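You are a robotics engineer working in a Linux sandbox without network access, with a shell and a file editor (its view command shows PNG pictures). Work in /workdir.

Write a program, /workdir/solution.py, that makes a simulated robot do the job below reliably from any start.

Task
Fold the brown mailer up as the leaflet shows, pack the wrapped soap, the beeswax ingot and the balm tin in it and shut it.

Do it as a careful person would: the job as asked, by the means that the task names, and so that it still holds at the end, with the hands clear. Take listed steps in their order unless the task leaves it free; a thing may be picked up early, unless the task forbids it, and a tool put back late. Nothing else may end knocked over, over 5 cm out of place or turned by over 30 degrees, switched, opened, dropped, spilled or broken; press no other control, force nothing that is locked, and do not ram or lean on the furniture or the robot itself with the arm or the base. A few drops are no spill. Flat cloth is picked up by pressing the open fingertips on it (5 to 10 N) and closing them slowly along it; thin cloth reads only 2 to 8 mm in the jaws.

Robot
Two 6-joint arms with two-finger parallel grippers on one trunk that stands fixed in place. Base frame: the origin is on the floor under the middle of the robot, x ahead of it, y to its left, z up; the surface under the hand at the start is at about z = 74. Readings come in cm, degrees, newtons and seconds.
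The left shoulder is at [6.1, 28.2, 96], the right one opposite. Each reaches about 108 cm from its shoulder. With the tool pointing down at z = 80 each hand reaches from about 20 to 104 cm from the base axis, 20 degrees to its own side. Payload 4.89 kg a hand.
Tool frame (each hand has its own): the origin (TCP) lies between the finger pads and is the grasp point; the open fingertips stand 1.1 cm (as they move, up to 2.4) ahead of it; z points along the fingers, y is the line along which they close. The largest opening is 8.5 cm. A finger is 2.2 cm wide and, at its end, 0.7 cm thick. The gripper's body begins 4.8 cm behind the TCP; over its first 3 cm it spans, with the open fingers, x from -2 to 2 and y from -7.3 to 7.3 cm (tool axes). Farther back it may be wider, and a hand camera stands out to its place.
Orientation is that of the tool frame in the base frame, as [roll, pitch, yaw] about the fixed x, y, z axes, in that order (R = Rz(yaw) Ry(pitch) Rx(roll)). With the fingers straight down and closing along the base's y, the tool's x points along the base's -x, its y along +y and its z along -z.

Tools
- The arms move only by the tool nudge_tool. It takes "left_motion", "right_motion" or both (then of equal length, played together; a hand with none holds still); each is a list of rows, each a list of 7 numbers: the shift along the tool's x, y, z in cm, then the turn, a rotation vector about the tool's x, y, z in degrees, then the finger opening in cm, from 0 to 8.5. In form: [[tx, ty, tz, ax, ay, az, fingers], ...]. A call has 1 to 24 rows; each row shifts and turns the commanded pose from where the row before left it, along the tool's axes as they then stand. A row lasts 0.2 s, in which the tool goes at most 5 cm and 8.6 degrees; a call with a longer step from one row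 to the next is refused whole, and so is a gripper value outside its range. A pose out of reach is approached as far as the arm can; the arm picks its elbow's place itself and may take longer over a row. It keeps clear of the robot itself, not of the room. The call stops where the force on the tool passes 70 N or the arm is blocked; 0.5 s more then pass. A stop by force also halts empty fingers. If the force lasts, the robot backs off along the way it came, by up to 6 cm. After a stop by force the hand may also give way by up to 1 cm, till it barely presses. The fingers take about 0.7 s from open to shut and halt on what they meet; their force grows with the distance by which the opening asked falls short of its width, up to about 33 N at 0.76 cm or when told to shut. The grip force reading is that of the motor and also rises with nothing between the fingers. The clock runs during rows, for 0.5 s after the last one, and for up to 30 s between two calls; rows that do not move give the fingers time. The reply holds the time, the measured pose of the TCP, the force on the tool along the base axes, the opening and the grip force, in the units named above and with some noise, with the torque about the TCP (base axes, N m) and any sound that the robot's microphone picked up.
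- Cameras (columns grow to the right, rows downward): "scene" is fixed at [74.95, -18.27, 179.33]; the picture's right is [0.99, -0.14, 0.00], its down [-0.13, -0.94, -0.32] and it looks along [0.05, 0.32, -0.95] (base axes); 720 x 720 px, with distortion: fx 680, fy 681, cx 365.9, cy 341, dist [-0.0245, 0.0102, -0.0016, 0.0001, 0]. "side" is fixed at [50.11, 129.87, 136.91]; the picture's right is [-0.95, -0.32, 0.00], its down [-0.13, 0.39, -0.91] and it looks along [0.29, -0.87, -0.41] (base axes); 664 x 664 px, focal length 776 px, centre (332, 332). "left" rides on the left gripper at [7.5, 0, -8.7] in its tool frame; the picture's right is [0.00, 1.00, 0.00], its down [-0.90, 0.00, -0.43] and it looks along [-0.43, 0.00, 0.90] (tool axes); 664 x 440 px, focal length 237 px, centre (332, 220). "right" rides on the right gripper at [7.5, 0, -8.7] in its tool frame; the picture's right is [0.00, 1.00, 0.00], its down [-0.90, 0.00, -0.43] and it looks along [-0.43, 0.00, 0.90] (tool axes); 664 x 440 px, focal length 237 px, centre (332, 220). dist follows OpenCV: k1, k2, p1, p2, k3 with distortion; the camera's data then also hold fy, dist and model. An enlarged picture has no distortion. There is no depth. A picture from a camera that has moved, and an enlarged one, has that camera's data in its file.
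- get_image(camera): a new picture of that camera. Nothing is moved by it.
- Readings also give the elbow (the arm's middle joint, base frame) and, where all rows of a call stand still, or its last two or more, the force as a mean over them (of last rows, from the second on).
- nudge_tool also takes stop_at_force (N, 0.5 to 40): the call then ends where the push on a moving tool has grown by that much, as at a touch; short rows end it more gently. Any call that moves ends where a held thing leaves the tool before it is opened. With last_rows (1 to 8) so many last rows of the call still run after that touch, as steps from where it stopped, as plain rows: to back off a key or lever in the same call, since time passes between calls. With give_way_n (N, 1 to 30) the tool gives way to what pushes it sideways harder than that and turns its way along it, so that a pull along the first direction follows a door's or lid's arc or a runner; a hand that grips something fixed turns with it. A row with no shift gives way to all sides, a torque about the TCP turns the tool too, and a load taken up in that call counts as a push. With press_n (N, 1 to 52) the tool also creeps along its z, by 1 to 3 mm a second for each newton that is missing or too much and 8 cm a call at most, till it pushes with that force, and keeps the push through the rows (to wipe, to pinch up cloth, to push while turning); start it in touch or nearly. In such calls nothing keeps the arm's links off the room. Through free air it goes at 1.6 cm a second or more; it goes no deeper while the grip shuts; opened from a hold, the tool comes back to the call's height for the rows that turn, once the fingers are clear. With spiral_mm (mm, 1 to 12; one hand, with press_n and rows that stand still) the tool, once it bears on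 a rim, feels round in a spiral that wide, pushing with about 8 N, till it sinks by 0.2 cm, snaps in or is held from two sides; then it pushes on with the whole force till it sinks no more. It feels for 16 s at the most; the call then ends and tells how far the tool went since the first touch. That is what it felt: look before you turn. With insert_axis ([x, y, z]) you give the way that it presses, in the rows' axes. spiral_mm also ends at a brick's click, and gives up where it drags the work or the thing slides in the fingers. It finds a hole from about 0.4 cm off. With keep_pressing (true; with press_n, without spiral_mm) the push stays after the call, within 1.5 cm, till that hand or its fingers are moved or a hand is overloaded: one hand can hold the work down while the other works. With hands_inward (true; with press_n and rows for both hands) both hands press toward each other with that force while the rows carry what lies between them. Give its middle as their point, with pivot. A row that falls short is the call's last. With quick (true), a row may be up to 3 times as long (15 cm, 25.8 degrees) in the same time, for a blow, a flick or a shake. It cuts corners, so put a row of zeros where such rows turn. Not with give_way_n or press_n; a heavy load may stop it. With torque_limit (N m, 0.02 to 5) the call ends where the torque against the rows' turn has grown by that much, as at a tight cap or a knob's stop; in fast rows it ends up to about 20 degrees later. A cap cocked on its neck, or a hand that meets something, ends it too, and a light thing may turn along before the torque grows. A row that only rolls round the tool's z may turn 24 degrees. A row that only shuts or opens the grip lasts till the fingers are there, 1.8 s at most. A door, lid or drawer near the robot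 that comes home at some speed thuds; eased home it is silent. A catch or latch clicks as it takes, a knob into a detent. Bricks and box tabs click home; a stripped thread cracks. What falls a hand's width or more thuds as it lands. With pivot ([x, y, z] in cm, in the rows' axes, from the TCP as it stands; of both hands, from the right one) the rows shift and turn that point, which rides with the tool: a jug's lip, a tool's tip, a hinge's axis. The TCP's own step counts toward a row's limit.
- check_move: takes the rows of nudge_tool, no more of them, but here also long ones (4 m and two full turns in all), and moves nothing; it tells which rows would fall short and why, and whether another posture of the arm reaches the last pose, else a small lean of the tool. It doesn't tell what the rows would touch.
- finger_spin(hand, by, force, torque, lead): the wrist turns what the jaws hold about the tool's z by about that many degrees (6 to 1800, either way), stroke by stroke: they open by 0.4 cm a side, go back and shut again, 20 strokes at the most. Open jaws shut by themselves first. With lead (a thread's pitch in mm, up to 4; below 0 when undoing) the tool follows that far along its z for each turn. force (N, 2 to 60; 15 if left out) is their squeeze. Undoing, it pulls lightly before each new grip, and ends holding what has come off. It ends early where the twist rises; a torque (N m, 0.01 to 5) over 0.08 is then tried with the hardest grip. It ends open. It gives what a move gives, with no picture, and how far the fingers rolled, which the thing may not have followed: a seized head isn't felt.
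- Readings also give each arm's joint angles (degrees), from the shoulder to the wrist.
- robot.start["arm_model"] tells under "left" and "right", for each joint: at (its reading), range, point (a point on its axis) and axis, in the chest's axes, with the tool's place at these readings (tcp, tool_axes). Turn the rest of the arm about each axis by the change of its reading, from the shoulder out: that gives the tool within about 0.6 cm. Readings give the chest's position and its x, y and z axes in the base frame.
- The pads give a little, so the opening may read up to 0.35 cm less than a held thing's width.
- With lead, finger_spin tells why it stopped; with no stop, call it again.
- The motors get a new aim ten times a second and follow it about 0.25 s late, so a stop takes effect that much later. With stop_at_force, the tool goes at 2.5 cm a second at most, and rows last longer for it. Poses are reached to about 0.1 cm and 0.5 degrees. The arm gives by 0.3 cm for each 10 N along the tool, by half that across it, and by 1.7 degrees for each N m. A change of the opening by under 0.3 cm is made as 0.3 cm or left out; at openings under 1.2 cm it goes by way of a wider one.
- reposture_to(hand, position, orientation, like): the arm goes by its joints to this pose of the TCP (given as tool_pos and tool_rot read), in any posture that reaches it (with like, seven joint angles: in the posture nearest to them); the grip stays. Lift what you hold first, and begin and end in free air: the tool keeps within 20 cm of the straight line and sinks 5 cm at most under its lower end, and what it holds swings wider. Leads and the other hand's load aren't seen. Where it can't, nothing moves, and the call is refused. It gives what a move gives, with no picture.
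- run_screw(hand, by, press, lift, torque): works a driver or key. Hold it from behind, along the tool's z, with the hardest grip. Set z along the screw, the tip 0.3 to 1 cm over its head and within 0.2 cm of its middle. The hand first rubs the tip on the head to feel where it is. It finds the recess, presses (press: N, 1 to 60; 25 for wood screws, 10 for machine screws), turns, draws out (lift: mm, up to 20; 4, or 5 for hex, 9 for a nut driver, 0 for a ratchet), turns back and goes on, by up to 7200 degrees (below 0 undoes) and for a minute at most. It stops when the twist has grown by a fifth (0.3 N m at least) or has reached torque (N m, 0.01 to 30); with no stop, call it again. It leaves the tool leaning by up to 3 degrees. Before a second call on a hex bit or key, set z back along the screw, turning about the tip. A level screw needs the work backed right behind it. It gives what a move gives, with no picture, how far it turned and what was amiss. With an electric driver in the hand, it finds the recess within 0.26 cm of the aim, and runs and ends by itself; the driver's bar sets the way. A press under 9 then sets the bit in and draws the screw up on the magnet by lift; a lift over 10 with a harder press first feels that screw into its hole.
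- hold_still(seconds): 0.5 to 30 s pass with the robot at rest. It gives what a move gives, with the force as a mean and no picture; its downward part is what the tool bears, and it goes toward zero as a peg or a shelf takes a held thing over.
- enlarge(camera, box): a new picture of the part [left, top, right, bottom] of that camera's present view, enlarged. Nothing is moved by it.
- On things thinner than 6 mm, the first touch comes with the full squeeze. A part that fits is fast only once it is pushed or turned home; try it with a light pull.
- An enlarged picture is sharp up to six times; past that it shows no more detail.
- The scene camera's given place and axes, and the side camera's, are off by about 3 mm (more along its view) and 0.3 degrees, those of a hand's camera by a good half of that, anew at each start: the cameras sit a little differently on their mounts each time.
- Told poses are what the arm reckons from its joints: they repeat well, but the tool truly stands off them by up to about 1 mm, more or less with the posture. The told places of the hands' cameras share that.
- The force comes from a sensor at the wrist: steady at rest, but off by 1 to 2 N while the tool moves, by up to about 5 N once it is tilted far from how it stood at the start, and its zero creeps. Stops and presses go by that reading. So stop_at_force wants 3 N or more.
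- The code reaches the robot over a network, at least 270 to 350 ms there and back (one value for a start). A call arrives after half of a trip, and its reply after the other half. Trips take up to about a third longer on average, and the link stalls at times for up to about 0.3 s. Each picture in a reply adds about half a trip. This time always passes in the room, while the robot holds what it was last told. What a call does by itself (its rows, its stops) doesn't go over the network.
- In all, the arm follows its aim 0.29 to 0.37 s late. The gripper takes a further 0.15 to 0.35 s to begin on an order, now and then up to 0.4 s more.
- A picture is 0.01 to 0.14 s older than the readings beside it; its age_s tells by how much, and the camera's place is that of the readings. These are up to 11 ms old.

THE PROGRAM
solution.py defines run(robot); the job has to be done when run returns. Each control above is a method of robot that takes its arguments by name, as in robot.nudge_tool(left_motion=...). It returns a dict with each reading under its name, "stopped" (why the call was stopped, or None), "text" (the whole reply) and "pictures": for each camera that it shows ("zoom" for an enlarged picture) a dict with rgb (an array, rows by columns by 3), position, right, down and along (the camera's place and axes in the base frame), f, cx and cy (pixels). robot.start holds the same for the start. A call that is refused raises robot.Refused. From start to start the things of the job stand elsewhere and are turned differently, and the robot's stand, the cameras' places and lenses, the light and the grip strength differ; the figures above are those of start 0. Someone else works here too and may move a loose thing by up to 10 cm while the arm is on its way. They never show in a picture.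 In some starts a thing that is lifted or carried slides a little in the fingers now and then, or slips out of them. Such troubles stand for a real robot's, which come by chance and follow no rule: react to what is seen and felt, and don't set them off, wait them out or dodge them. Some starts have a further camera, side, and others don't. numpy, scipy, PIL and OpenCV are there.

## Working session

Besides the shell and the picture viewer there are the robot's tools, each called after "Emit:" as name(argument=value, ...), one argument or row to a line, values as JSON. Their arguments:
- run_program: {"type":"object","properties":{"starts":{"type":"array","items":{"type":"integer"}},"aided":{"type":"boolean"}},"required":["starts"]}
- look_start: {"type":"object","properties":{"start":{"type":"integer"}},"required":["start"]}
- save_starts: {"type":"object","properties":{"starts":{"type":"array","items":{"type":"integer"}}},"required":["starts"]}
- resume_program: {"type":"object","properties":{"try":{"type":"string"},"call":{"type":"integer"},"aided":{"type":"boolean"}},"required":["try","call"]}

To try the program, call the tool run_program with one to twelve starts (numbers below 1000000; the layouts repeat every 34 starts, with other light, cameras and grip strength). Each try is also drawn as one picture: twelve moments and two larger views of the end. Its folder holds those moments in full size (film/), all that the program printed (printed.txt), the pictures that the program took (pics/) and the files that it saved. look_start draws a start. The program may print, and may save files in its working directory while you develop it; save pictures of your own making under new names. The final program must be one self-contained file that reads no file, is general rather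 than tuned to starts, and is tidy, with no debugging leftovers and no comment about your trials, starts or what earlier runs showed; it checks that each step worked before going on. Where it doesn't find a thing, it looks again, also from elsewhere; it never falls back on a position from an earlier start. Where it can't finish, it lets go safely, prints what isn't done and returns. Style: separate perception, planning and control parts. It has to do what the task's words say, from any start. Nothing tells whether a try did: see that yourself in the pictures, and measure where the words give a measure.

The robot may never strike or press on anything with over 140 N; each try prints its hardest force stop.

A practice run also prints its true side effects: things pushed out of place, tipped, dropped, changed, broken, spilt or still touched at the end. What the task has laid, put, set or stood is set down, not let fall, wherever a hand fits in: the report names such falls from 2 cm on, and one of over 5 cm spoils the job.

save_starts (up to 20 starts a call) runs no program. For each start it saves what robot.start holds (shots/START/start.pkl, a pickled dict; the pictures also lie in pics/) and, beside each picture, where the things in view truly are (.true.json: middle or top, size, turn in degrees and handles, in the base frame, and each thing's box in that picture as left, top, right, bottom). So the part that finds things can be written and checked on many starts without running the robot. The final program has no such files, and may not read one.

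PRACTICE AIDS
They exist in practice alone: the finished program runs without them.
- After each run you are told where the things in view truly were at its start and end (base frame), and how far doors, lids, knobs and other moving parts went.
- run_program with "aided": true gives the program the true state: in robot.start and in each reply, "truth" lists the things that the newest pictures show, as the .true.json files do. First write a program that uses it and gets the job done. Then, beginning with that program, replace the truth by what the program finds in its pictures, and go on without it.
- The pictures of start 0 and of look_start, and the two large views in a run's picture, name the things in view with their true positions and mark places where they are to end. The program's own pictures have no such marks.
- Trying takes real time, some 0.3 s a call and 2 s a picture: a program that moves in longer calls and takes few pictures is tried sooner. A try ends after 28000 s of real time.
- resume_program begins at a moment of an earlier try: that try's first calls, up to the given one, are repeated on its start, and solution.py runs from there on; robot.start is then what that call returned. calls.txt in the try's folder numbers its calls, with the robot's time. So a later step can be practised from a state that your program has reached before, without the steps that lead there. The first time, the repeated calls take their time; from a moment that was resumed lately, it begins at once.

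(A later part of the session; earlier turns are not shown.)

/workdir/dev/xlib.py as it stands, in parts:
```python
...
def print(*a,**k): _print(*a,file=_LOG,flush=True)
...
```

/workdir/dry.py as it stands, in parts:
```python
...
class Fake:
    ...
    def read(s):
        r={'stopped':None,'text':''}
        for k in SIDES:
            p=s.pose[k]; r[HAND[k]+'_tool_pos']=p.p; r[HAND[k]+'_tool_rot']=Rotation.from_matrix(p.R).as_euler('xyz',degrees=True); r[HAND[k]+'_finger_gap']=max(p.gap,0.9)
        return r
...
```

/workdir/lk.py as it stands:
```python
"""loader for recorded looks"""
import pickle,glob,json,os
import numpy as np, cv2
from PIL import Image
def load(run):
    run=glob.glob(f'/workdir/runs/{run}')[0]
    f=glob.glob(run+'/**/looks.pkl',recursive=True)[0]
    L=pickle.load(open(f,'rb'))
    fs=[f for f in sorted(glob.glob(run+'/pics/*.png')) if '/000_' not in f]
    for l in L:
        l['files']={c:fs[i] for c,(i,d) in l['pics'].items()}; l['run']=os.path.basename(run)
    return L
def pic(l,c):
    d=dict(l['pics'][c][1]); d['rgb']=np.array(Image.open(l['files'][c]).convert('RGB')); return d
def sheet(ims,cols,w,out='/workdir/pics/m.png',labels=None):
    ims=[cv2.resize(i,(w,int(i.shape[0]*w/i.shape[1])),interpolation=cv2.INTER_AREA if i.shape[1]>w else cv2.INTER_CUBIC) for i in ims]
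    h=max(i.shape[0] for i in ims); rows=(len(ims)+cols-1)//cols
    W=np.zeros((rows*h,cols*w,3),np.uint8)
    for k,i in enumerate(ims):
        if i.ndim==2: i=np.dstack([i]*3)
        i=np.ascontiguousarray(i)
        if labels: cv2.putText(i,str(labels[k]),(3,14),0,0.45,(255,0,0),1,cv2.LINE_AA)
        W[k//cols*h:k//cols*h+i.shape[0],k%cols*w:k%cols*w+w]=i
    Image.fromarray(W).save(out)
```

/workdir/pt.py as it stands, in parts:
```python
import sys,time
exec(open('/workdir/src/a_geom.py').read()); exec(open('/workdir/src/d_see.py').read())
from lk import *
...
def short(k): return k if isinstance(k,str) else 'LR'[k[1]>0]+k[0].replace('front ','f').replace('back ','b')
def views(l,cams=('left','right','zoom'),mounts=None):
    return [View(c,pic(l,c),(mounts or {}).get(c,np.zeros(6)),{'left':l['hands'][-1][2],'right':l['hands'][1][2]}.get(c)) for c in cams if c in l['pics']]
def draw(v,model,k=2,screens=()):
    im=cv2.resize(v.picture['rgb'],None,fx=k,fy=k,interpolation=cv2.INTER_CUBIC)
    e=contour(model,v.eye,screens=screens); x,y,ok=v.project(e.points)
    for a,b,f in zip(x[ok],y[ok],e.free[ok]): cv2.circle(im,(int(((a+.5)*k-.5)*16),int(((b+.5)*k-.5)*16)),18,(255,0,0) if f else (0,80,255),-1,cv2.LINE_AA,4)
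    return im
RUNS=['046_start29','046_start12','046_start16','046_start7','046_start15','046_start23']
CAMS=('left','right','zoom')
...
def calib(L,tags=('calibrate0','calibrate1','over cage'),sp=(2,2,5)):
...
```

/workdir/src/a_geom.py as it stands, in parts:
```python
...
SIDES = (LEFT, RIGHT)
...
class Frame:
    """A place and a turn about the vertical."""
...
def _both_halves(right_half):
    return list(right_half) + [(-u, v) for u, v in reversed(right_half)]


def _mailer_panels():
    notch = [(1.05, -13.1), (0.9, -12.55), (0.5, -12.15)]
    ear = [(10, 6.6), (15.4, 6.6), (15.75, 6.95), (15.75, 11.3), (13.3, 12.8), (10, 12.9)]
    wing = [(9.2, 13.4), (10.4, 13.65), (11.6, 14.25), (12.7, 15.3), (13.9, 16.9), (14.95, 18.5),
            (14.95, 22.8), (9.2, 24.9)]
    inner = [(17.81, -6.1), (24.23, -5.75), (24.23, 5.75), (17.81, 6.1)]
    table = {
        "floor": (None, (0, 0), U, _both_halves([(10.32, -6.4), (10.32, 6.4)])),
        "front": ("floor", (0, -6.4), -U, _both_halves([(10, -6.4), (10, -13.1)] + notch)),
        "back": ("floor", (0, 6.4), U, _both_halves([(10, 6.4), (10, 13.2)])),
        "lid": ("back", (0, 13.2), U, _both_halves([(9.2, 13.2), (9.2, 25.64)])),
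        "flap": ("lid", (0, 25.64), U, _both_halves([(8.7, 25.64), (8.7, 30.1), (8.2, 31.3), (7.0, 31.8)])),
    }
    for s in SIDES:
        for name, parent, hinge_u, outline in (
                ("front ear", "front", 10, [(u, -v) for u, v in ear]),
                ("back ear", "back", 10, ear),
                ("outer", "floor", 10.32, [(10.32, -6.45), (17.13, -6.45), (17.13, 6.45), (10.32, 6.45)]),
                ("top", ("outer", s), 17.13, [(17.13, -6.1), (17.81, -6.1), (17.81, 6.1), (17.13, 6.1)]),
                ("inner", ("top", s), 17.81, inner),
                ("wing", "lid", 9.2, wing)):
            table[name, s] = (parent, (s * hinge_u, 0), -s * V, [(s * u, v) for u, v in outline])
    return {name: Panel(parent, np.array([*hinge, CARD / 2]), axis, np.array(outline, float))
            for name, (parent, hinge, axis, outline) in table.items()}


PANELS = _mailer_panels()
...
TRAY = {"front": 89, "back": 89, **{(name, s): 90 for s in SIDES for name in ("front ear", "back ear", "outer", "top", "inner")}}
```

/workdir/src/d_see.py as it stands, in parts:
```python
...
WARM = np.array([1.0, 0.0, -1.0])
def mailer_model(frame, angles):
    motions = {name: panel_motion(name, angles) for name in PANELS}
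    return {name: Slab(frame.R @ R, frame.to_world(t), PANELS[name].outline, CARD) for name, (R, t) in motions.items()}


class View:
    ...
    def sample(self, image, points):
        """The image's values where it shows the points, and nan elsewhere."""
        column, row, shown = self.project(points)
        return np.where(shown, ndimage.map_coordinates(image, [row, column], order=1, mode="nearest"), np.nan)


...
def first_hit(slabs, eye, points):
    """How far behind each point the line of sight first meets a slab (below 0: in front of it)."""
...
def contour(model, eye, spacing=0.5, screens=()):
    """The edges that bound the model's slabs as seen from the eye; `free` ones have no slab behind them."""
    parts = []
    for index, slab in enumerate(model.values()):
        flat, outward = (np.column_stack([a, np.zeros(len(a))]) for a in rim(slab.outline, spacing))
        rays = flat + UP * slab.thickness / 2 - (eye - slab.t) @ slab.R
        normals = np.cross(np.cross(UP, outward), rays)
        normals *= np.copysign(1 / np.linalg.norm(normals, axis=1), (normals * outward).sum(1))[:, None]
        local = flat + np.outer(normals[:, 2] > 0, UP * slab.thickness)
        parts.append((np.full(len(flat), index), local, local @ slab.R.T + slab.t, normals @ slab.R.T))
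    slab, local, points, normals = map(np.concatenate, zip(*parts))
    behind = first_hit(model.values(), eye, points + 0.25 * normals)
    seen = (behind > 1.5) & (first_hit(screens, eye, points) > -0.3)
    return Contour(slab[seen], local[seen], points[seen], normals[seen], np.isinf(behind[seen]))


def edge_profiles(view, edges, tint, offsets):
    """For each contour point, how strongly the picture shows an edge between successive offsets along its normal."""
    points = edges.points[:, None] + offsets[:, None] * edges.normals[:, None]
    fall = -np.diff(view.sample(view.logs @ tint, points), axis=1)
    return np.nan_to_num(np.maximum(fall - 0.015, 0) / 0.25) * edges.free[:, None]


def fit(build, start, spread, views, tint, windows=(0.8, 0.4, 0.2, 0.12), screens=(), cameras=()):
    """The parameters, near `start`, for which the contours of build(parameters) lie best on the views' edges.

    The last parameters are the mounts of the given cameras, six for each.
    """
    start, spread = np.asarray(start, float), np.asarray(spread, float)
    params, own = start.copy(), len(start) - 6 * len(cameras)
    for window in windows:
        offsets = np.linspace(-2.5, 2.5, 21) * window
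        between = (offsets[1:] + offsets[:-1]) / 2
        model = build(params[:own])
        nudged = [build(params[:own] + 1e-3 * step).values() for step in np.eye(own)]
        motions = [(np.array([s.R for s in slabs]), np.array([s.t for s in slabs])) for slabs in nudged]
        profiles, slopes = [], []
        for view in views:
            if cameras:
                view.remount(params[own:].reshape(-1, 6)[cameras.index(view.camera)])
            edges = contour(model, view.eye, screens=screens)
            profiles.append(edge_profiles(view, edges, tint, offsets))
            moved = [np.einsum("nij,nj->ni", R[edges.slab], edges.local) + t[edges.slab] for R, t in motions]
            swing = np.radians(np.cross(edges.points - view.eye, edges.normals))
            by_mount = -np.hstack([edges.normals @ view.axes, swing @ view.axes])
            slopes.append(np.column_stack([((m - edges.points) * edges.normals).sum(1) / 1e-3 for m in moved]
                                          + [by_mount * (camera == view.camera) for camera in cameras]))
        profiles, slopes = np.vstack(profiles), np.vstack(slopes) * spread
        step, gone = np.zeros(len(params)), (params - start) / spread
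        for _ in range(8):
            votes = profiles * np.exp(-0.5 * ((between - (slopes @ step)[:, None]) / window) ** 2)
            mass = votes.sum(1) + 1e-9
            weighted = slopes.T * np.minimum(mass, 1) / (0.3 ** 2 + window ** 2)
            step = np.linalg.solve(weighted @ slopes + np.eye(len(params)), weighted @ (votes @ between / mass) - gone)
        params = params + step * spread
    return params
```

```bash
cd /workdir; python3 - <<'E'
p='src/a_geom.py'; s=open(p).read()
a=s.index("    notch = "); b=s.index("    for s in SIDES:\n        for name, parent")
s=s[:a]+'''    notch = [(1.05, -13.2), (0.9, -12.6), (0.5, -12.17)]
    ear = [(10, 6.6), (15.5, 6.6), (15.88, 6.95), (15.88, 11.35), (13.3, 12.78), (10, 12.93)]
    wing = [(9.2, 13.45), (10.4, 13.73), (11.55, 14.33), (12.66, 15.35), (13.9, 16.9), (15, 18.55), (15, 22.87), (9.2, 24.97)]
    tab = [(24.33, 2.3), (24.55, 2.4), (24.55, 4.4), (24.33, 4.5), (24.33, 5.85)]
    inner = [(17.81, -6.1)] + [(u, -v) for u, v in reversed(tab)] + tab + [(17.81, 6.1)]
    flap = [(8.7, 25.64), (8.7, 29.8), (8.15, 31.1), (6.8, 31.83)]
    table = {
        "floor": (None, (0, 0), U, _both_halves([(10.32, -6.4), (10.32, 6.4)])),
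        "front": ("floor", (0, -6.4), -U, _both_halves([(10, -6.4), (10, -13.2)] + notch)),
        "back": ("floor", (0, 6.4), U, _both_halves([(10, 6.4), (10, 13.2)])),
        "lid": ("back", (0, 13.2), U, _both_halves([(9.2, 13.2), (9.2, 25.64)])),
        "flap": ("lid", (0, 25.64), U, _both_halves(flap)),
    }
'''+s[b:]
open(p,'w').write(s)
E
cat > /tmp/t3.py <<'E'
exec(open('/workdir/pt.py').read())
for r in RUNS+['045_start19','045_start25','045_start4']:
    L=load(r); p,T,m,vs=calib(L); print(r,p-T,*m.values())
    l=[l for l in L if l['tag']=='placed'][-1];T=np.array(l['frame'])[[0,1,3]]
    print('      placed',*[fit(lambda p:mailer_model(Frame(p[0],p[1],74,p[2]),{}),T+[.5,-.5,1.5],[2,2,5],views(l,cams,m),WARM)-T for cams in (['left'],['right'],['zoom'],CAMS)])
E
python3 -c "exec(open('/tmp/t3.py').read())"; sed -i 's/(0.3 \*\* 2 + window \*\* 2)/(0.1 ** 2 + window ** 2)/' src/d_see.py;  python3 -c "exec(open('/tmp/t3.py').read())"
```

```text
046_start29 [-0.06 -0.03 -0.12] [-0.06  0.08 -0.   -0.06 -0.   -0.04] [ 0.01 -0.04 -0.03 -0.03 -0.    0.06] [ 0.27 -0.08  0.52 -0.02  0.44  0.11]
      placed [-0.19  0.18 -0.26] [ 0.05 -0.06  0.25] [-0.07  0.02  0.04] [-0.06  0.01  0.08]
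046_start12 [-0.21 -0.01  0.16] [ 0.07  0.15  0.19 -0.05  0.14 -0.01] [ 0.01 -0.01 -0.06  0.    0.02 -0.03] [ 0.04 -0.11  0.49  0.19  0.19  0.08]
      placed [-0.26 -0.26  0.1 ] [-0.06 -0.08 -0.  ] [-0.18 -0.03  0.13] [-0.18 -0.07  0.18]
046_start16 [-0.04 -0.11 -0.08] [ 0.03  0.11  0.08 -0.07  0.05 -0.04] [ 0.07  0.11 -0.15 -0.11  0.09  0.07] [-0.07 -0.08  0.48  0.17 -0.28 -0.06]
      placed [-0.05 -0.08 -0.17] [-0.27 -0.47  0.2 ] [-0.05 -0.11  0.04] [-0.07 -0.1  -0.09]
046_start7 [-0.11 -0.08  0.16] [-0.06  0.1  -0.11 -0.03 -0.05 -0.05] [ 0.07  0.13  0.13 -0.07 -0.01  0.03] [-0.14  0.15  0.58 -0.24 -0.11 -0.01]
      placed [-0.24 -0.02 -0.29] [-0.1  -0.15  0.24] [-0.12  0.01 -0.06] [-0.11 -0.04  0.03]
046_start15 [-0.01  0.09  0.03] [-0.17 -0.04  0.05 -0.03 -0.06 -0.05] [ 0.1   0.02 -0.08 -0.01  0.07 -0.03] [-0.11  0.04  0.67 -0.06 -0.25  0.19]
      placed [0.07 0.16 0.15] [-0.17 -0.08  0.19] [0.   0.04 0.29] [-0.    0.1   0.15]
046_start23 [-0.02  0.    0.17] [ 0.05 -0.02 -0.02 -0.01  0.02  0.02] [ 0.02  0.06 -0.09 -0.07  0.06 -0.03] [ 0.01 -0.17  0.82  0.27  0.37 -0.07]
      placed [0.02 0.03 0.28] [-0.16 -0.08  0.18] [0.06 0.01 0.24] [0.03 0.02 0.21]
045_start19 [-0.07  0.07 -0.06] [-0.   -0.03  0.09 -0.    0.03  0.03] [ 0.04 -0.03  0.02  0.02  0.02 -0.  ] [ 0.05 -0.04  0.04  0.34  0.13  0.07]
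      placed [0.07 0.1  0.37] [-0.16  0.05  0.27] [-0.04  0.07  0.3 ] [-0.04  0.09  0.25]
045_start25 [-0.16  0.05  0.08] [ 0.02  0.11 -0.03 -0.06 -0.01  0.01] [ 0.1   0.   -0.02  0.    0.06  0.02] [-0.03  0.15  0.5  -0.33 -0.14 -0.04]
      placed [-0.07  0.12  0.09] [-0.28 -0.17  0.14] [-0.2   0.06 -0.04] [-0.2   0.08 -0.05]
045_start4 [-0.11 -0.19  0.1 ] [-0.07  0.    0.12 -0.06  0.06 -0.02] [ 0.09  0.06 -0.06 -0.03  0.05  0.01] [-0.19 -0.11 -0.22  0.34 -0.14 -0.01]
      placed [-0.19 -0.06 -0.11] [-0.52 -1.16  0.47] [-0.07 -0.2  -0.04] [-0.09 -0.19 -0.05]
046_start29 [-0.02 -0.05 -0.22] [-0.13  0.11  0.01 -0.08  0.02 -0.01] [ 0.02 -0.09 -0.04 -0.11 -0.05  0.18] [ 0.41 -0.21  0.54 -0.08  0.39  0.22]
      placed [-0.15  0.13 -0.31] [ 0.08 -0.02  0.13] [-0.04  0.05 -0.08] [-0.03  0.03 -0.02]
046_start12 [-0.13 -0.02  0.05] [-0.05  0.18  0.33 -0.04  0.23  0.07] [ 0.06 -0.01 -0.1  -0.03 -0.04 -0.01] [-0.06 -0.16  0.5   0.18  0.23  0.19]
      placed [-0.24 -0.06  0.02] [-0.05 -0.03 -0.02] [-0.1  -0.    0.01] [-0.12 -0.03  0.08]
046_start16 [ 0.01 -0.11  0.  ] [ 0.04  0.13  0.11 -0.09  0.07 -0.11] [ 0.05  0.12 -0.26 -0.28  0.09  0.07] [ 0.07 -0.09  0.51  0.17 -0.39 -0.13]
      placed [ 0.01 -0.08 -0.1 ] [-0.17 -0.29  0.15] [ 0.01 -0.12  0.1 ] [-0.01 -0.11 -0.  ]
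046_start7 [-0.1  -0.1   0.16] [-0.07  0.15 -0.19  0.02 -0.   -0.07] [ 0.1   0.16  0.18 -0.06 -0.05  0.08] [-0.24  0.16  0.6  -0.23 -0.06 -0.01]
      placed [-0.22 -0.01 -0.32] [-0.05 -0.13  0.14] [-0.11 -0.   -0.07] [-0.1  -0.04  0.01]
046_start15 [0.01 0.08 0.04] [-0.2  -0.07  0.07 -0.09 -0.08 -0.07] [ 0.14  0.06 -0.09 -0.01  0.07 -0.11] [-0.04  0.04  0.71 -0.06 -0.29  0.2 ]
      placed [0.07 0.12 0.17] [-0.17 -0.02  0.28] [0.02 0.04 0.26] [0.02 0.08 0.16]
046_start23 [-0.03  0.04  0.23] [ 0.1  -0.03 -0.02 -0.04  0.04 -0.01] [ 0.03  0.09 -0.11 -0.11  0.1  -0.13] [-0.29 -0.12  1.01  0.31  0.51 -0.13]
      placed [0.03 0.08 0.3 ] [-0.15  0.06  0.25] [0.07 0.04 0.3 ] [0.04 0.06 0.26]
045_start19 [-0.07  0.09 -0.08] [-0.02 -0.05  0.14 -0.03  0.04  0.05] [ 0.09 -0.03  0.07  0.02  0.04 -0.03] [0.01 0.21 0.11 0.48 0.14 0.1 ]
      placed [0.07 0.11 0.39] [-0.18  0.03  0.3 ] [-0.03  0.1   0.27] [-0.04  0.11  0.24]
045_start25 [-0.1   0.08  0.1 ] [ 0.03  0.16 -0.08 -0.1   0.    0.02] [ 0.18  0.03  0.02 -0.02  0.1   0.02] [ 0.09  0.09  0.59 -0.36 -0.24 -0.05]
      placed [-0.02  0.13  0.01] [-0.24 -0.06  0.13] [-0.14  0.1  -0.04] [-0.14  0.11 -0.07]
045_start4 [-0.07  0.02  0.11] [ 0.02  0.09  0.16 -0.21  0.13 -0.03] [ 0.15  0.21 -0.35 -0.18  0.19  0.08] [-0.4  -0.12 -0.13  0.42 -0.06 -0.04]
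      placed [-0.02  0.05 -0.1 ] [-0.25 -0.01  0.01] [-0.03 -0.   -0.03] [-0.05  0.02 -0.09]
```

```bash
cd /workdir; cat > /tmp/t4.py <<'E'
exec(open('/workdir/pt.py').read())
A={};D={}
for r in RUNS:
    L=load(r); prev=None
    for l in L:
        for k in l['fresh']: A.setdefault(l['tag'],{}).setdefault(k,[]).append(l['angles'][k])
        f=np.array(l['frame'])[[0,1,3]]
        if prev is not None: D.setdefault(l['tag'],[]).append(f-prev)
        prev=f
for t,a in A.items():
    if t.startswith(('goods','near','cal','aside','over cage')): continue
    d=np.array(D[t]); print(t,'|',' '.join(f'{lo:.1f}..{hi:.1f}' for lo,hi in zip(d.min(0),d.max(0))),'|',' '.join(f'{short(k)}={min(v):.0f}'+(f'..{max(v):.0f}' if max(v)-min(v)>1.5 else '') for k,v in sorted(a.items(),key=lambda kv:short(kv[0])) if max(np.abs(v))>1.5 and not 88.5<min(v)<=max(v)<91.5))
E
python3 -c "exec(open('/tmp/t4.py').read())"
```

```text
placed | -20.3..-10.1 -9.9..-0.7 -44.5..77.1 | Lfear=-2
flap on finger | -0.2..-0.1 -0.2..0.0 -1.3..0.0 | Lfear=-2..0 front=-2
flap lifted | -0.0..0.1 -0.0..0.0 -0.5..-0.2 | back=8 front=-2 lid=6
back broken | -0.1..0.0 -0.0..0.0 -0.3..0.2 | back=29 front=-2
strip held | -0.1..-0.0 -0.1..-0.0 -0.2..0.2 | back=29
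back done | -0.0..0.0 -0.0..0.0 -0.1..0.5 | back=78
front broken | 0.0..0.1 -0.0..0.1 -0.5..0.2 | back=78 front=45..47
front done | 0.1..0.2 -0.0..0.0 0.6..0.8 | 
ears held -1 | -0.0..0.0 0.0..0.0 -0.1..0.1 | back=78 front=81
ears done -1 | 0.1..0.1 0.0..0.1 -0.1..0.3 | Lbear=82 Lfear=84 back=72..74 front=75
ears held 1 | -0.0..0.0 -0.0..0.0 -0.2..0.0 | Lbear=82 Lfear=84 back=72..74 front=75
ears done 1 | 0.1..0.1 -0.0..0.0 -0.1..0.0 | Lbear=82 Lfear=84 Rbear=82 Rfear=84 back=72..74 front=74..76
strip held 1 | -0.1..0.0 -0.0..0.0 -0.1..0.2 | Lbear=82 Lfear=84 Rbear=82 Rfear=84 back=72..74 front=74..76
strip free 1 | 0.0..0.1 -0.1..-0.0 -0.2..0.3 | Lbear=82 Lfear=84 Rbear=82 Rfear=84 Router=40..43 back=72 front=74..76
over ears | 0.0..0.1 0.5..0.6 -0.3..0.3 | Lbear=82 Lfear=83 Rbear=105 Rfear=104..106 Rinner=11..13 Router=93 Rtop=53..56
half rolled 1 | -0.0..0.0 0.0..0.0 0.0..0.0 | Lbear=75..81 Lfear=77..80 Rinner=10 Rtop=60 Rwing=-2..0
squeezed 1 | 0.0..0.1 0.0..0.1 -0.3..0.3 | Lbear=75..78 Lfear=76..81 Rinner=105..111 Rtop=69..75
rolled 1 | 0.0..0.2 -0.1..0.1 -0.6..0.3 | Lbear=75 Lfear=75..79 Rinner=86..89 Rtop=90..94
strip held -1 | -0.0..0.0 -0.0..0.0 -0.2..0.4 | Lbear=75 Lfear=75..79 Rinner=86..89 Rtop=90..94 back=88..90
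strip free -1 | 0.0..0.1 0.0..0.1 -0.5..0.3 | Lfear=84 Rinner=87..89 Rtop=90..92 back=87 front=87
half rolled -1 | -0.0..0.1 -0.5..-0.3 -0.5..0.0 | Linner=10..12 Ltop=56..58 Rtop=90..92 back=87
squeezed -1 | -0.0..0.3 -0.1..0.1 -0.2..0.5 | Linner=105..109 Ltop=71..75 Rtop=90..92 back=88 front=87
rolled -1 | -0.9..0.3 -0.0..0.2 -3.6..1.5 | Linner=86 Ltop=93 Rinner=88..90 Rtop=89..92
slid | 7.6..9.1 -8.3..-0.1 -1.9..3.9 | Linner=87 Ltop=92 Rinner=88..90 Rtop=89..92
packed wrapped soap | -0.0..0.0 -0.0..0.0 -0.4..0.2 | Linner=87 Ltop=92 Rinner=88..90 Rtop=89..92
packed balm tin | 0.0..0.0 -0.0..0.0 -0.3..0.3 | Linner=87 Ltop=92 Rinner=88..90 Rtop=89..92
packed beeswax ingot | 0.0..0.0 -0.0..0.0 -0.3..0.2 | Linner=87 Ltop=92 Rinner=88..90 Rtop=89..92
wing held 1 | -0.0..0.0 -0.1..0.1 0.1..0.5 | Linner=88 Ltop=92 Rtop=89..92
wing done 1 | -0.1..0.1 -0.0..0.1 -0.3..0.2 | Linner=87 Ltop=93 Rtop=89..92 Rwing=87
wing held -1 | -0.1..-0.0 -0.1..0.0 -0.0..0.3 | Ltop=92 Rtop=89..92 Rwing=87
wing done -1 | -0.0..0.1 -0.0..0.1 -0.3..0.3 | Ltop=91 Lwing=88 Rinner=88..91 Rtop=89..92 Rwing=87
flap done | 0.0..0.1 0.0..0.1 -0.2..0.2 | Lwing=88 Rinner=88..91 Rtop=89..92 Rwing=87 flap=55
tucked | -0.3..-0.0 -0.0..0.1 -1.3..-0.7 | Rinner=88..91 Rtop=88..91 flap=109..115 lid=64..68
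tucked open | -0.1..0.0 -0.0..0.0 -0.5..0.0 | Rinner=88..91 Rtop=88..91 flap=104 lid=64..67
shut | -0.1..0.0 -0.0..0.0 -0.2..0.1 | Linner=88 Ltop=91 Rinner=88..91 Rtop=88..91
```

```bash
cd /workdir; python3 - <<'E'
p='src/d_see.py'; s=open(p).read()
a=s.index("def edge_profiles"); b=s.index("def fit(")
s=s[:a]+'''def edge_profiles(view, edges, tint, offsets):
    """For each contour point, how strongly the picture shows an edge between successive offsets along its normal.

    A free edge shows as a fall of the tint, one in front of another slab as a change of brightness.
    """
    points = edges.points[:, None] + offsets[:, None] * edges.normals[:, None]
    strength = np.empty((len(points), len(offsets) - 1))
    strength[edges.free] = -np.diff(view.sample(view.logs @ tint, points[edges.free])) - 0.015
    strength[~edges.free] = 0.6 * (np.abs(np.diff(view.sample(view.logs[..., 1], points[~edges.free]))) - 0.03)
    return np.maximum(strength, 0) / 0.25


def support(model, views, tint, screens=()):
    """For each contour point that a view shows, from 0 to 1, how clearly an edge lies on it."""
    found = []
    for view in views:
        profiles = edge_profiles(view, contour(model, view.eye, screens=screens), tint, np.linspace(-0.25, 0.25, 5))
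        found.append(np.minimum(profiles.sum(1) / 0.6, 1))
    found = np.concatenate(found)
    return found[~np.isnan(found)]


'''+s[b:]
s=s.replace("profiles.append(edge_profiles(view, edges, tint, offsets))","profiles.append(np.nan_to_num(edge_profiles(view, edges, tint, offsets)))")
open(p,'w').write(s)
E
cat >> pt.py <<'E'
HINGES=[n for n in PANELS if n!='floor']
def side(s,fe,be,o=0,t=0,i=0): return {('front ear',s):fe,('back ear',s):be,('outer',s):o,('top',s):t,('inner',s):i}
ST={'placed':{},'back broken':{'back':29},'strip held':{'back':29},'back done':{'back':78},'front done':{'back':78,'front':81},'ears held -1':{'back':78,'front':81}}
ST['ears done -1']=ST['ears held 1']={'back':73,'front':75,**side(-1,84,82)}
ST['ears done 1']=ST['strip held 1']={**ST['ears held 1'],**side(1,84,82)}
ST['strip free 1']={**ST['ears done 1'],('outer',1):42}
ST['over ears']={'back':80,'front':80,**side(-1,84,82),**side(1,105,105,93,55,12)}
ST['half rolled 1']={'back':90,'front':90,**side(-1,78,78),**side(1,90,90,90,60,10)}
ST['rolled 1']=ST['strip held -1']={'back':89,'front':89,**side(-1,77,76),**side(1,90,90,90,91,88)}
ST['strip free -1']={**ST['rolled 1'],**side(-1,84,84,42)}
ST['half rolled -1']={**ST['rolled 1'],**side(-1,90,90,90,57,11)}
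for t in ('rolled -1','slid','wing held 1','packed beeswax ingot'): ST[t]=TRAY
ST['wing done 1']=ST['wing held -1']={**TRAY,('wing',1):88}
ST['wing done -1']={**ST['wing done 1'],('wing',-1):88}
ST['flap done']={**ST['wing done -1'],'flap':55}
ST['tucked']={**ST['wing done -1'],'flap':112,'lid':66,'back':91}
ST['tucked open']={**ST['wing done -1'],'flap':104,'lid':65,'back':91}
ST['shut']={**ST['wing done -1'],'flap':89,'lid':91,'back':91}
def mk(p): return mailer_model(Frame(p[0],p[1],74,p[2]),dict(zip(HINGES,p[3:])))
def track(pose,ang,vs):
    a=np.array([ang.get(h,0) for h in HINGES],float)
    p=fit(mk,np.r_[pose,a],np.r_[.7,.7,2,np.where(a==0,1,4)],vs,WARM)
    s=support(mk(p),vs,WARM)
    return p,s
E
cat > /tmp/t5.py <<'E'
exec(open('/workdir/pt.py').read())
E={};M={}
for r in RUNS:
    L=load(r); p,T,m,vs=calib(L); M[r]=m
    for l in L:
        if l['tag'] in ST:
            T=np.array(l['frame'])[[0,1,3]]; t=time.time()
            p,s=track(T+np.random.choice([-1,1],3)*[.5,.5,1.5],ST[l['tag']],views(l,CAMS,m))
            da=[(abs(p[3+HINGES.index(k)]-l['angles'][k]),short(k)) for k in l['fresh']]
            E.setdefault(l['tag'],[]).append((p[:3]-T,s.mean(),len(s),max(da),time.time()-t))
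pickle.dump(M,open('/tmp/mounts.pkl','wb'))
for t,e in E.items():
    d=np.array([x[0] for x in e]); print(f'{t:22s}',d.mean(0),np.abs(d).max(0),np.array([x[1] for x in e]),e[0][2],'%.0f %s'%max(x[3] for x in e),round(e[0][4],2))
E
python3 -c "exec(open('/tmp/t5.py').read())"
```

```text
placed                 [-0.03 -0.    0.08] [0.11 0.09 0.24] [0.86 0.88 0.78 0.86 0.84 0.9 ] 679 2 Lfear 0.22
back broken            [ 0.01 -0.    0.07] [0.09 0.12 0.26] [0.72 0.74 0.8  0.72 0.81 0.76] 626 3 front 0.2
strip held             [0.03 0.02 0.02] [0.13 0.1  0.1 ] [0.79 0.8  0.77 0.75 0.81 0.81] 627 1 flap 0.2
back done              [ 0.    0.01 -0.18] [0.11 0.1  0.65] [0.71 0.7  0.67 0.61 0.71 0.62] 1106 1 lid 0.21
front done             [-0.04 -0.03  0.01] [0.11 0.1  0.16] [0.76 0.79 0.74 0.7  0.77 0.77] 1262 2 Lfear 0.21
ears held -1           [ 0.01 -0.01  0.05] [0.03 0.08 0.2 ] [0.55 0.64 0.6  0.47 0.6  0.58] 1001 1 Rfear 0.21
ears done -1           [ 0.01 -0.04  0.02] [0.06 0.11 0.28] [0.65 0.69 0.65 0.54 0.66 0.61] 947 1 Rfear 0.21
ears held 1            [-0.04 -0.04 -0.08] [0.09 0.11 0.22] [0.7  0.76 0.71 0.65 0.68 0.75] 870 1 Lbear 0.21
ears done 1            [-0.01 -0.03 -0.06] [0.09 0.11 0.19] [0.73 0.76 0.72 0.69 0.7  0.7 ] 968 1 Rbear 0.22
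strip held 1           [-0.01 -0.01 -0.02] [0.09 0.08 0.3 ] [0.73 0.73 0.71 0.69 0.67 0.69] 1029 4 Rfear 0.22
strip free 1           [ 0.02  0.   -0.02] [0.05 0.12 0.17] [0.71 0.76 0.73 0.64 0.67 0.7 ] 1016 5 Rbear 0.22
over ears              [0.07 0.01 0.1 ] [0.12 0.09 0.3 ] [0.51 0.76 0.53 0.71 0.76 0.7 ] 1101 4 Lbear 0.22
half rolled 1          [ 0.08 -0.03  0.13] [0.13 0.1  0.32] [0.72 0.67 0.7  0.69 0.7  0.64] 1370 4 Rbear 0.23
rolled 1               [ 0.09 -0.08  0.17] [0.17 0.17 0.61] [0.79 0.78 0.71 0.74 0.7  0.76] 1353 5 Rfear 0.23
strip held -1          [ 0.07 -0.11  0.09] [0.19 0.2  0.23] [0.7  0.73 0.63 0.7  0.69 0.66] 1327 7 Rtop 0.23
strip free -1          [ 0.09 -0.14 -0.02] [0.22 0.24 0.31] [0.69 0.79 0.75 0.67 0.76 0.77] 1309 7 Rtop 0.23
half rolled -1         [ 0.11 -0.04  0.09] [0.19 0.18 0.31] [0.74 0.84 0.79 0.74 0.83 0.82] 1459 5 lid 0.23
rolled -1              [ 0.09 -0.01  0.06] [0.22 0.18 0.32] [0.89 0.89 0.83 0.85 0.86 0.88] 1459 7 Lfear 0.23
slid                   [ 0.01 -0.04  0.12] [0.12 0.23 0.3 ] [0.76 0.92 0.88 0.79 0.85 0.89] 1309 9 Ltop 0.23
packed beeswax ingot   [ 0.01 -0.03  0.2 ] [0.06 0.24 0.56] [0.75 0.88 0.75 0.82 0.82] 1380 8 Lfear 0.25
wing held 1            [ 0.07  0.01 -0.09] [0.12 0.13 0.35] [0.79 0.91 0.81 0.83 0.92] 1059 7 Ltop 0.24
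wing done 1            [ 0.05  0.03 -0.19] [0.12 0.17 0.43] [0.79 0.87 0.75 0.81 0.9 ] 1299 8 Ltop 0.26
wing held -1           [ 0.06 -0.01  0.01] [0.09 0.14 0.19] [0.79 0.9  0.79 0.87 0.86] 1143 7 Lfear 0.26
wing done -1           [ 0.02 -0.05  0.21] [0.07 0.19 0.32] [0.76 0.85 0.75 0.88 0.86] 1250 8 Ltop 0.26
flap done              [ 0.05 -0.01  0.04] [0.13 0.11 0.19] [0.78 0.86 0.83 0.91 0.89] 1296 7 Router 0.25
tucked                 [ 0.03  0.   -0.02] [0.15 0.18 0.2 ] [0.91 0.85 0.91 0.94 0.91] 1085 7 front 0.24
tucked open            [ 0.   -0.   -0.01] [0.11 0.16 0.21] [0.91 0.92 0.91 0.92 0.94] 1192 6 Rbear 0.22
shut                   [-0.02 -0.02 -0.08] [0.18 0.16 0.21] [0.92 0.96 0.91 0.96 0.94] 1311 8 Lbear 0.22
```

```bash
cd /workdir; cat > /tmp/t6.py <<'E'
exec(open('/workdir/pt.py').read())
M=pickle.load(open('/tmp/mounts.pkl','rb')); r='046_start12'; L=load(r); ims=[]
for t,c in (('rolled -1','left'),('rolled 1','left'),('packed beeswax ingot','right'),('shut','left')):
    l=[l for l in L if l['tag']==t][-1]; T=np.array(l['frame'])[[0,1,3]]
    p,s=track(T,ST[t],views(l,CAMS,M[r])); print(t,' '.join(f'{short(k)}={v:.0f}' for k,v in zip(HINGES,p[3:])))
    ims.append(draw(views(l,[c],M[r])[0],mk(np.r_[T,[ST[t].get(h,0) for h in HINGES]]))[:700])
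sheet(ims,2,1000)
E
python3 -c "exec(open('/tmp/t6.py').read())"
```

```text
rolled -1 front=90 back=89 lid=3 flap=-6 Lfear=84 Lbear=85 Louter=90 Ltop=88 Linner=90 Lwing=-1 Rfear=86 Rbear=93 Router=90 Rtop=92 Rinner=94 Rwing=-1
rolled 1 front=89 back=88 lid=3 flap=-5 Lfear=78 Lbear=75 Louter=1 Ltop=0 Linner=0 Lwing=-3 Rfear=87 Rbear=87 Router=91 Rtop=94 Rinner=91 Rwing=-0
packed beeswax ingot front=89 back=87 lid=4 flap=-0 Lfear=82 Lbear=83 Louter=89 Ltop=86 Linner=88 Lwing=1 Rfear=87 Rbear=88 Router=92 Rtop=94 Rinner=91 Rwing=2
shut front=89 back=91 lid=88 flap=88 Lfear=83 Lbear=82 Louter=89 Ltop=87 Linner=90 Lwing=88 Rfear=87 Rbear=87 Router=91 Rtop=87 Rinner=90 Rwing=88
```

View /workdir/pics/m.png

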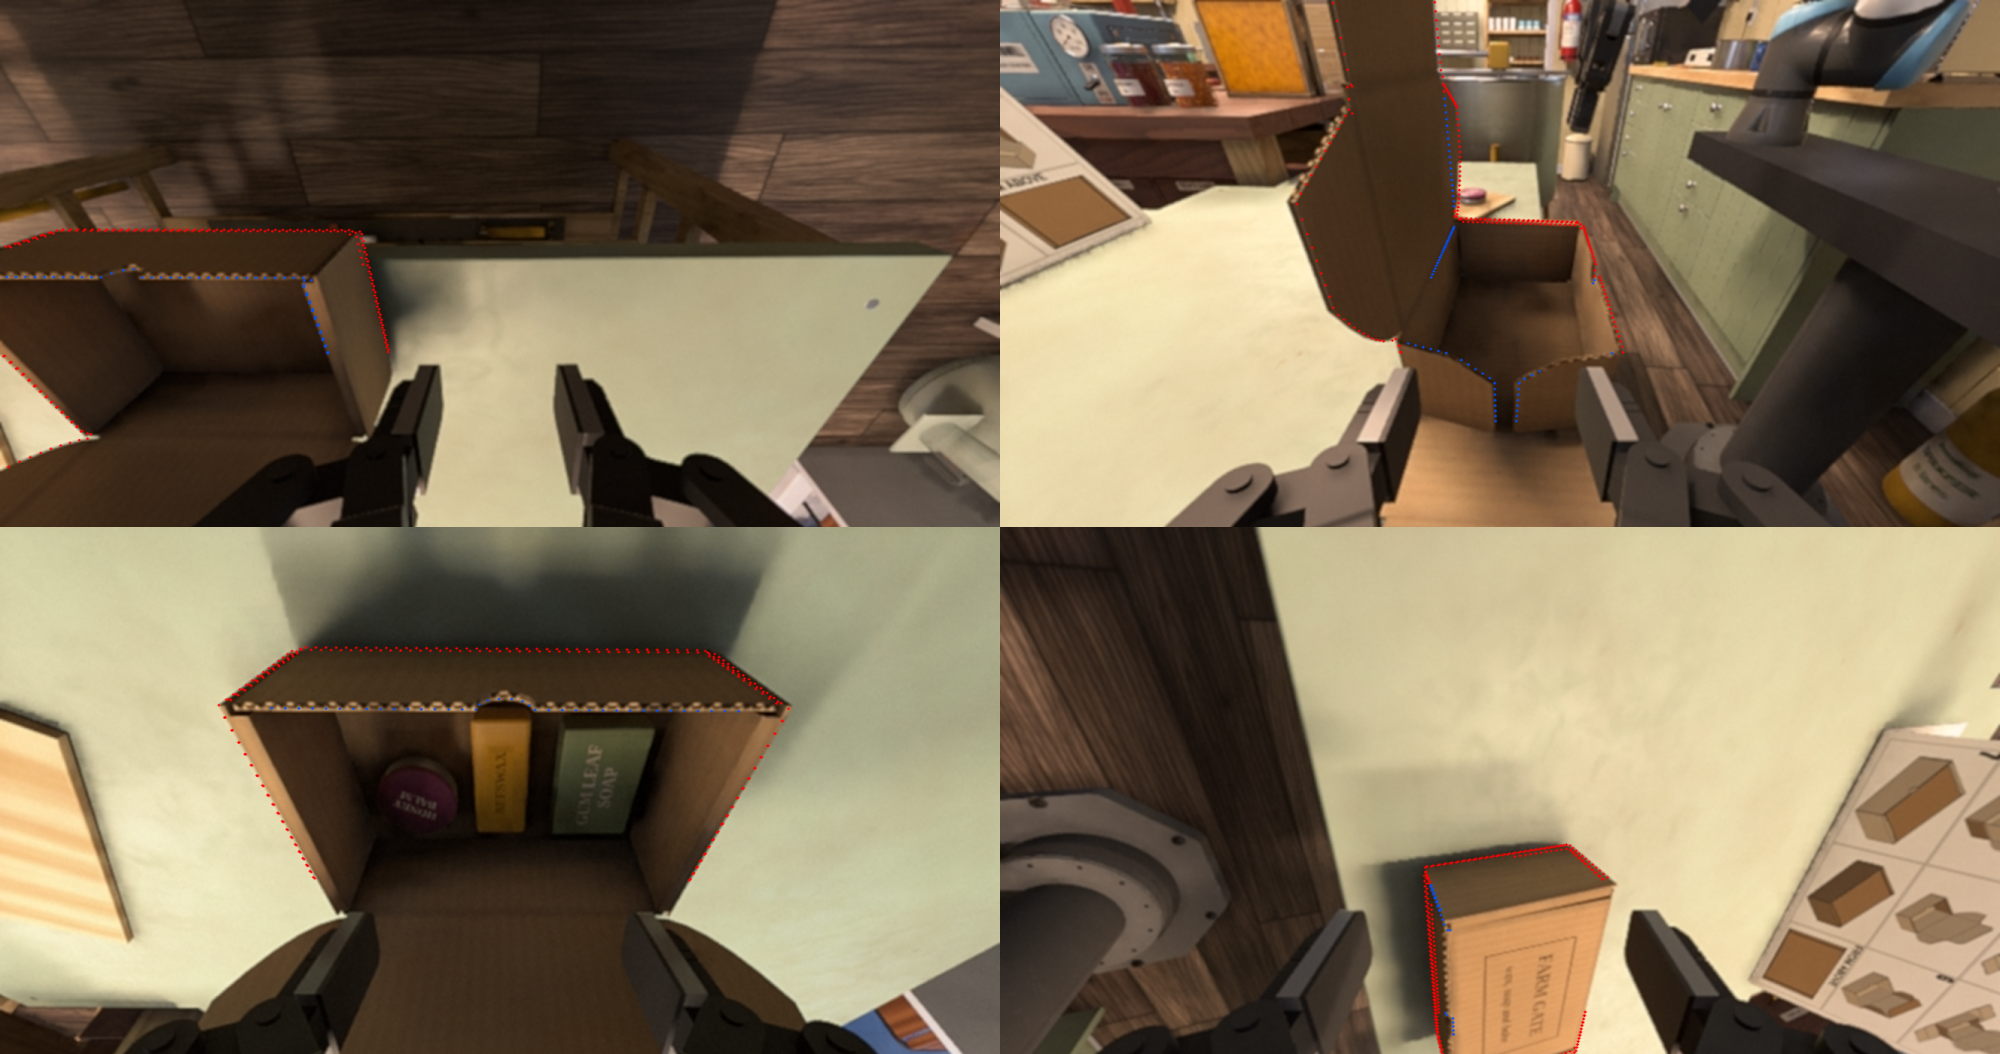

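```bash
cd /workdir; python3 - <<'E'
p='src/d_see.py'; s=open(p).read()
s=s.replace("""    seen = (behind > 1.5) & (first_hit(screens, eye, points) > -0.3)
""","""    seen = (behind > 1.5) & (first_hit([*model.values(), *screens], eye, points + 0.02 * normals) > -0.3)
""")
open(p,'w').write(s)
s=open('pt.py').read().replace("np.where(a==0,1,4)","np.where(a%90==0,1,4)"); open('pt.py','w').write(s)
E
cat > /tmp/t7.py <<'E'
exec(open('/workdir/pt.py').read())
M=pickle.load(open('/tmp/mounts.pkl','rb'))
LL={r:{l['tag']:l for l in load(r)} for r in RUNS}
def test(tag,alts):
    out=[[] for a in alts]
    for r in RUNS:
        if tag not in LL[r]: continue
        l=LL[r][tag]; T=np.array(l['frame'])[[0,1,3]]; vs=views(l,CAMS,M[r])
        p,s=track(T+[.3,-.3,1],ST[tag],vs); s0=(s-.45).sum()
        for o,a in zip(out,alts):
            p,s=track(T+[.3,-.3,1],{**ST[tag],**a},vs); o.append(s0-(s-.45).sum())
    for o,a in zip(out,alts): print(f'{tag:16s}',{short(k):v for k,v in a.items()},np.round(o))
fe=lambda s:('front ear',s); be=lambda s:('back ear',s)
test('back done',[{'back':0},{'back':40},{'back':60}])
test('back broken',[{'back':0},{'back':78}])
test('front done',[{'front':0},{'front':30},{'front':55}])
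test('ears held -1',[{fe(-1):84},{be(-1):84}])
test('ears done -1',[{fe(-1):0},{fe(-1):45},{be(-1):0},{be(-1):45}])
test('ears held 1',[{fe(1):84},{be(1):84}])
test('ears done 1',[{fe(1):0},{fe(1):45},{be(1):0},{be(1):45}])
test('strip held 1',[{('outer',1):42}])
test('strip free 1',[{('outer',1):0},{('outer',1):20}])
test('strip free -1',[{('outer',-1):0},{('outer',-1):20}])
test('rolled 1',[side(1,84,82,53,41,63),side(1,90,90,80,70,80),side(1,90,90,90,80,70)])
test('rolled -1',[side(-1,84,82,53,41,63),side(-1,90,90,80,70,80),side(-1,90,90,90,80,70)])
test('wing done 1',[{('wing',1):0},{('wing',1):45},{('wing',1):70}])
test('wing done -1',[{('wing',-1):0},{('wing',-1):45},{('wing',-1):70}])
test('flap done',[{'flap':0},{'flap':30}])
test('shut',[{'lid':80},{'lid':70,'flap':80},{'lid':85,'flap':70},{'lid':45,'flap':60}])
E
python3 -c "exec(open('/tmp/t7.py').read())"
```

```text
back done        {'back': 0} [335. 350. 336. 268. 343. 302.]
back done        {'back': 40} [293. 325. 305. 229. 320. 265.]
back done        {'back': 60} [286. 306. 299. 228. 303. 253.]
back broken      {'back': 0} [181. 206. 205. 202. 212. 211.]
back broken      {'back': 78} [276. 267. 281. 204. 223. 257.]
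front done       {'front': 0} [305. 267. 269. 274. 302. 287.]
front done       {'front': 30} [202. 237. 228. 186. 265. 160.]
front done       {'front': 55} [198. 164. 121. 183. 203. 174.]
ears held -1     {'Lfear': 84} [51. 54. 56. 50. 56. 50.]
ears held -1     {'Lbear': 84} [26. 26. 34. 31. 33. 27.]
ears done -1     {'Lfear': 0} [33. 35. 33. 31. 45. 34.]
ears done -1     {'Lfear': 45} [39. 40. 39. 34. 47. 41.]
ears done -1     {'Lbear': 0} [35. 28. 46. 34. 42. 29.]
ears done -1     {'Lbear': 45} [32. 27. 43. 30. 36. 27.]
ears held 1      {'Rfear': 84} [59. 56. 55. 54. 50. 41.]
ears held 1      {'Rbear': 84} [38. 37. 33. 36. 36. 38.]
ears done 1      {'Rfear': 0} [52. 46. 30. 43. 33. 62.]
ears done 1      {'Rfear': 45} [52. 44. 37. 37. 29. 53.]
ears done 1      {'Rbear': 0} [46. 40. 26. 34. 20. 44.]
ears done 1      {'Rbear': 45} [41. 34. 32. 30. 20. 29.]
strip held 1     {'Router': 42} [117. 119. 149. 111.  87. 132.]
strip free 1     {'Router': 0} [122. 141. 112.  94. 131. 115.]
strip free 1     {'Router': 20} [115. 131. 123.  91. 113. 104.]
strip free -1    {'Louter': 0} [ 97. 119. 143. 128. 156. 117.]
strip free -1    {'Louter': 20} [ 94. 129. 144. 114. 126.  93.]
rolled 1         {'Rfear': 84, 'Rbear': 82, 'Router': 53, 'Rtop': 41, 'Rinner': 63} [147. 162. 120. 143. 102. 173.]
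rolled 1         {'Rfear': 90, 'Rbear': 90, 'Router': 80, 'Rtop': 70, 'Rinner': 80} [19. 69.  7. 48. 12. 30.]
rolled 1         {'Rfear': 90, 'Rbear': 90, 'Router': 90, 'Rtop': 80, 'Rinner': 70} [17. 68.  3. 47. 13. 27.]
rolled -1        {'Lfear': 84, 'Lbear': 82, 'Louter': 53, 'Ltop': 41, 'Linner': 63} [ 91. 102. 147. 131. 115.  97.]
rolled -1        {'Lfear': 90, 'Lbear': 90, 'Louter': 80, 'Ltop': 70, 'Linner': 80} [13.  5. 35. 20. 17. 10.]
rolled -1        {'Lfear': 90, 'Lbear': 90, 'Louter': 90, 'Ltop': 80, 'Linner': 70} [17.  5. 32. 19.  9.  5.]
wing done 1      {'Rwing': 0} [138. 126. 114. 178. 131.]
wing done 1      {'Rwing': 45} [51. 32. 37. 42. 50.]
wing done 1      {'Rwing': 70} [20.  1.  2. 23. 19.]
wing done -1     {'Lwing': 0} [138. 146. 148. 121.  85.]
wing done -1     {'Lwing': 45} [48. 47. 48. 20. 48.]
wing done -1     {'Lwing': 70} [ 2.  2. 31. 16.  3.]
flap done        {'flap': 0} [111.  88. 111.  87.  99.]
flap done        {'flap': 30} [ 4. 21. 67.  2.  3.]
shut             {'lid': 80} [ 28.   1. -14.  -9.  -1.]
shut             {'lid': 70, 'flap': 80} [ 29.   2. -28.  -9. -11.]
shut             {'lid': 85, 'flap': 70} [ 30.  19.   6. -13.  -6.]
shut             {'lid': 45, 'flap': 60} [238. 241. 150. 272. 300.]
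```

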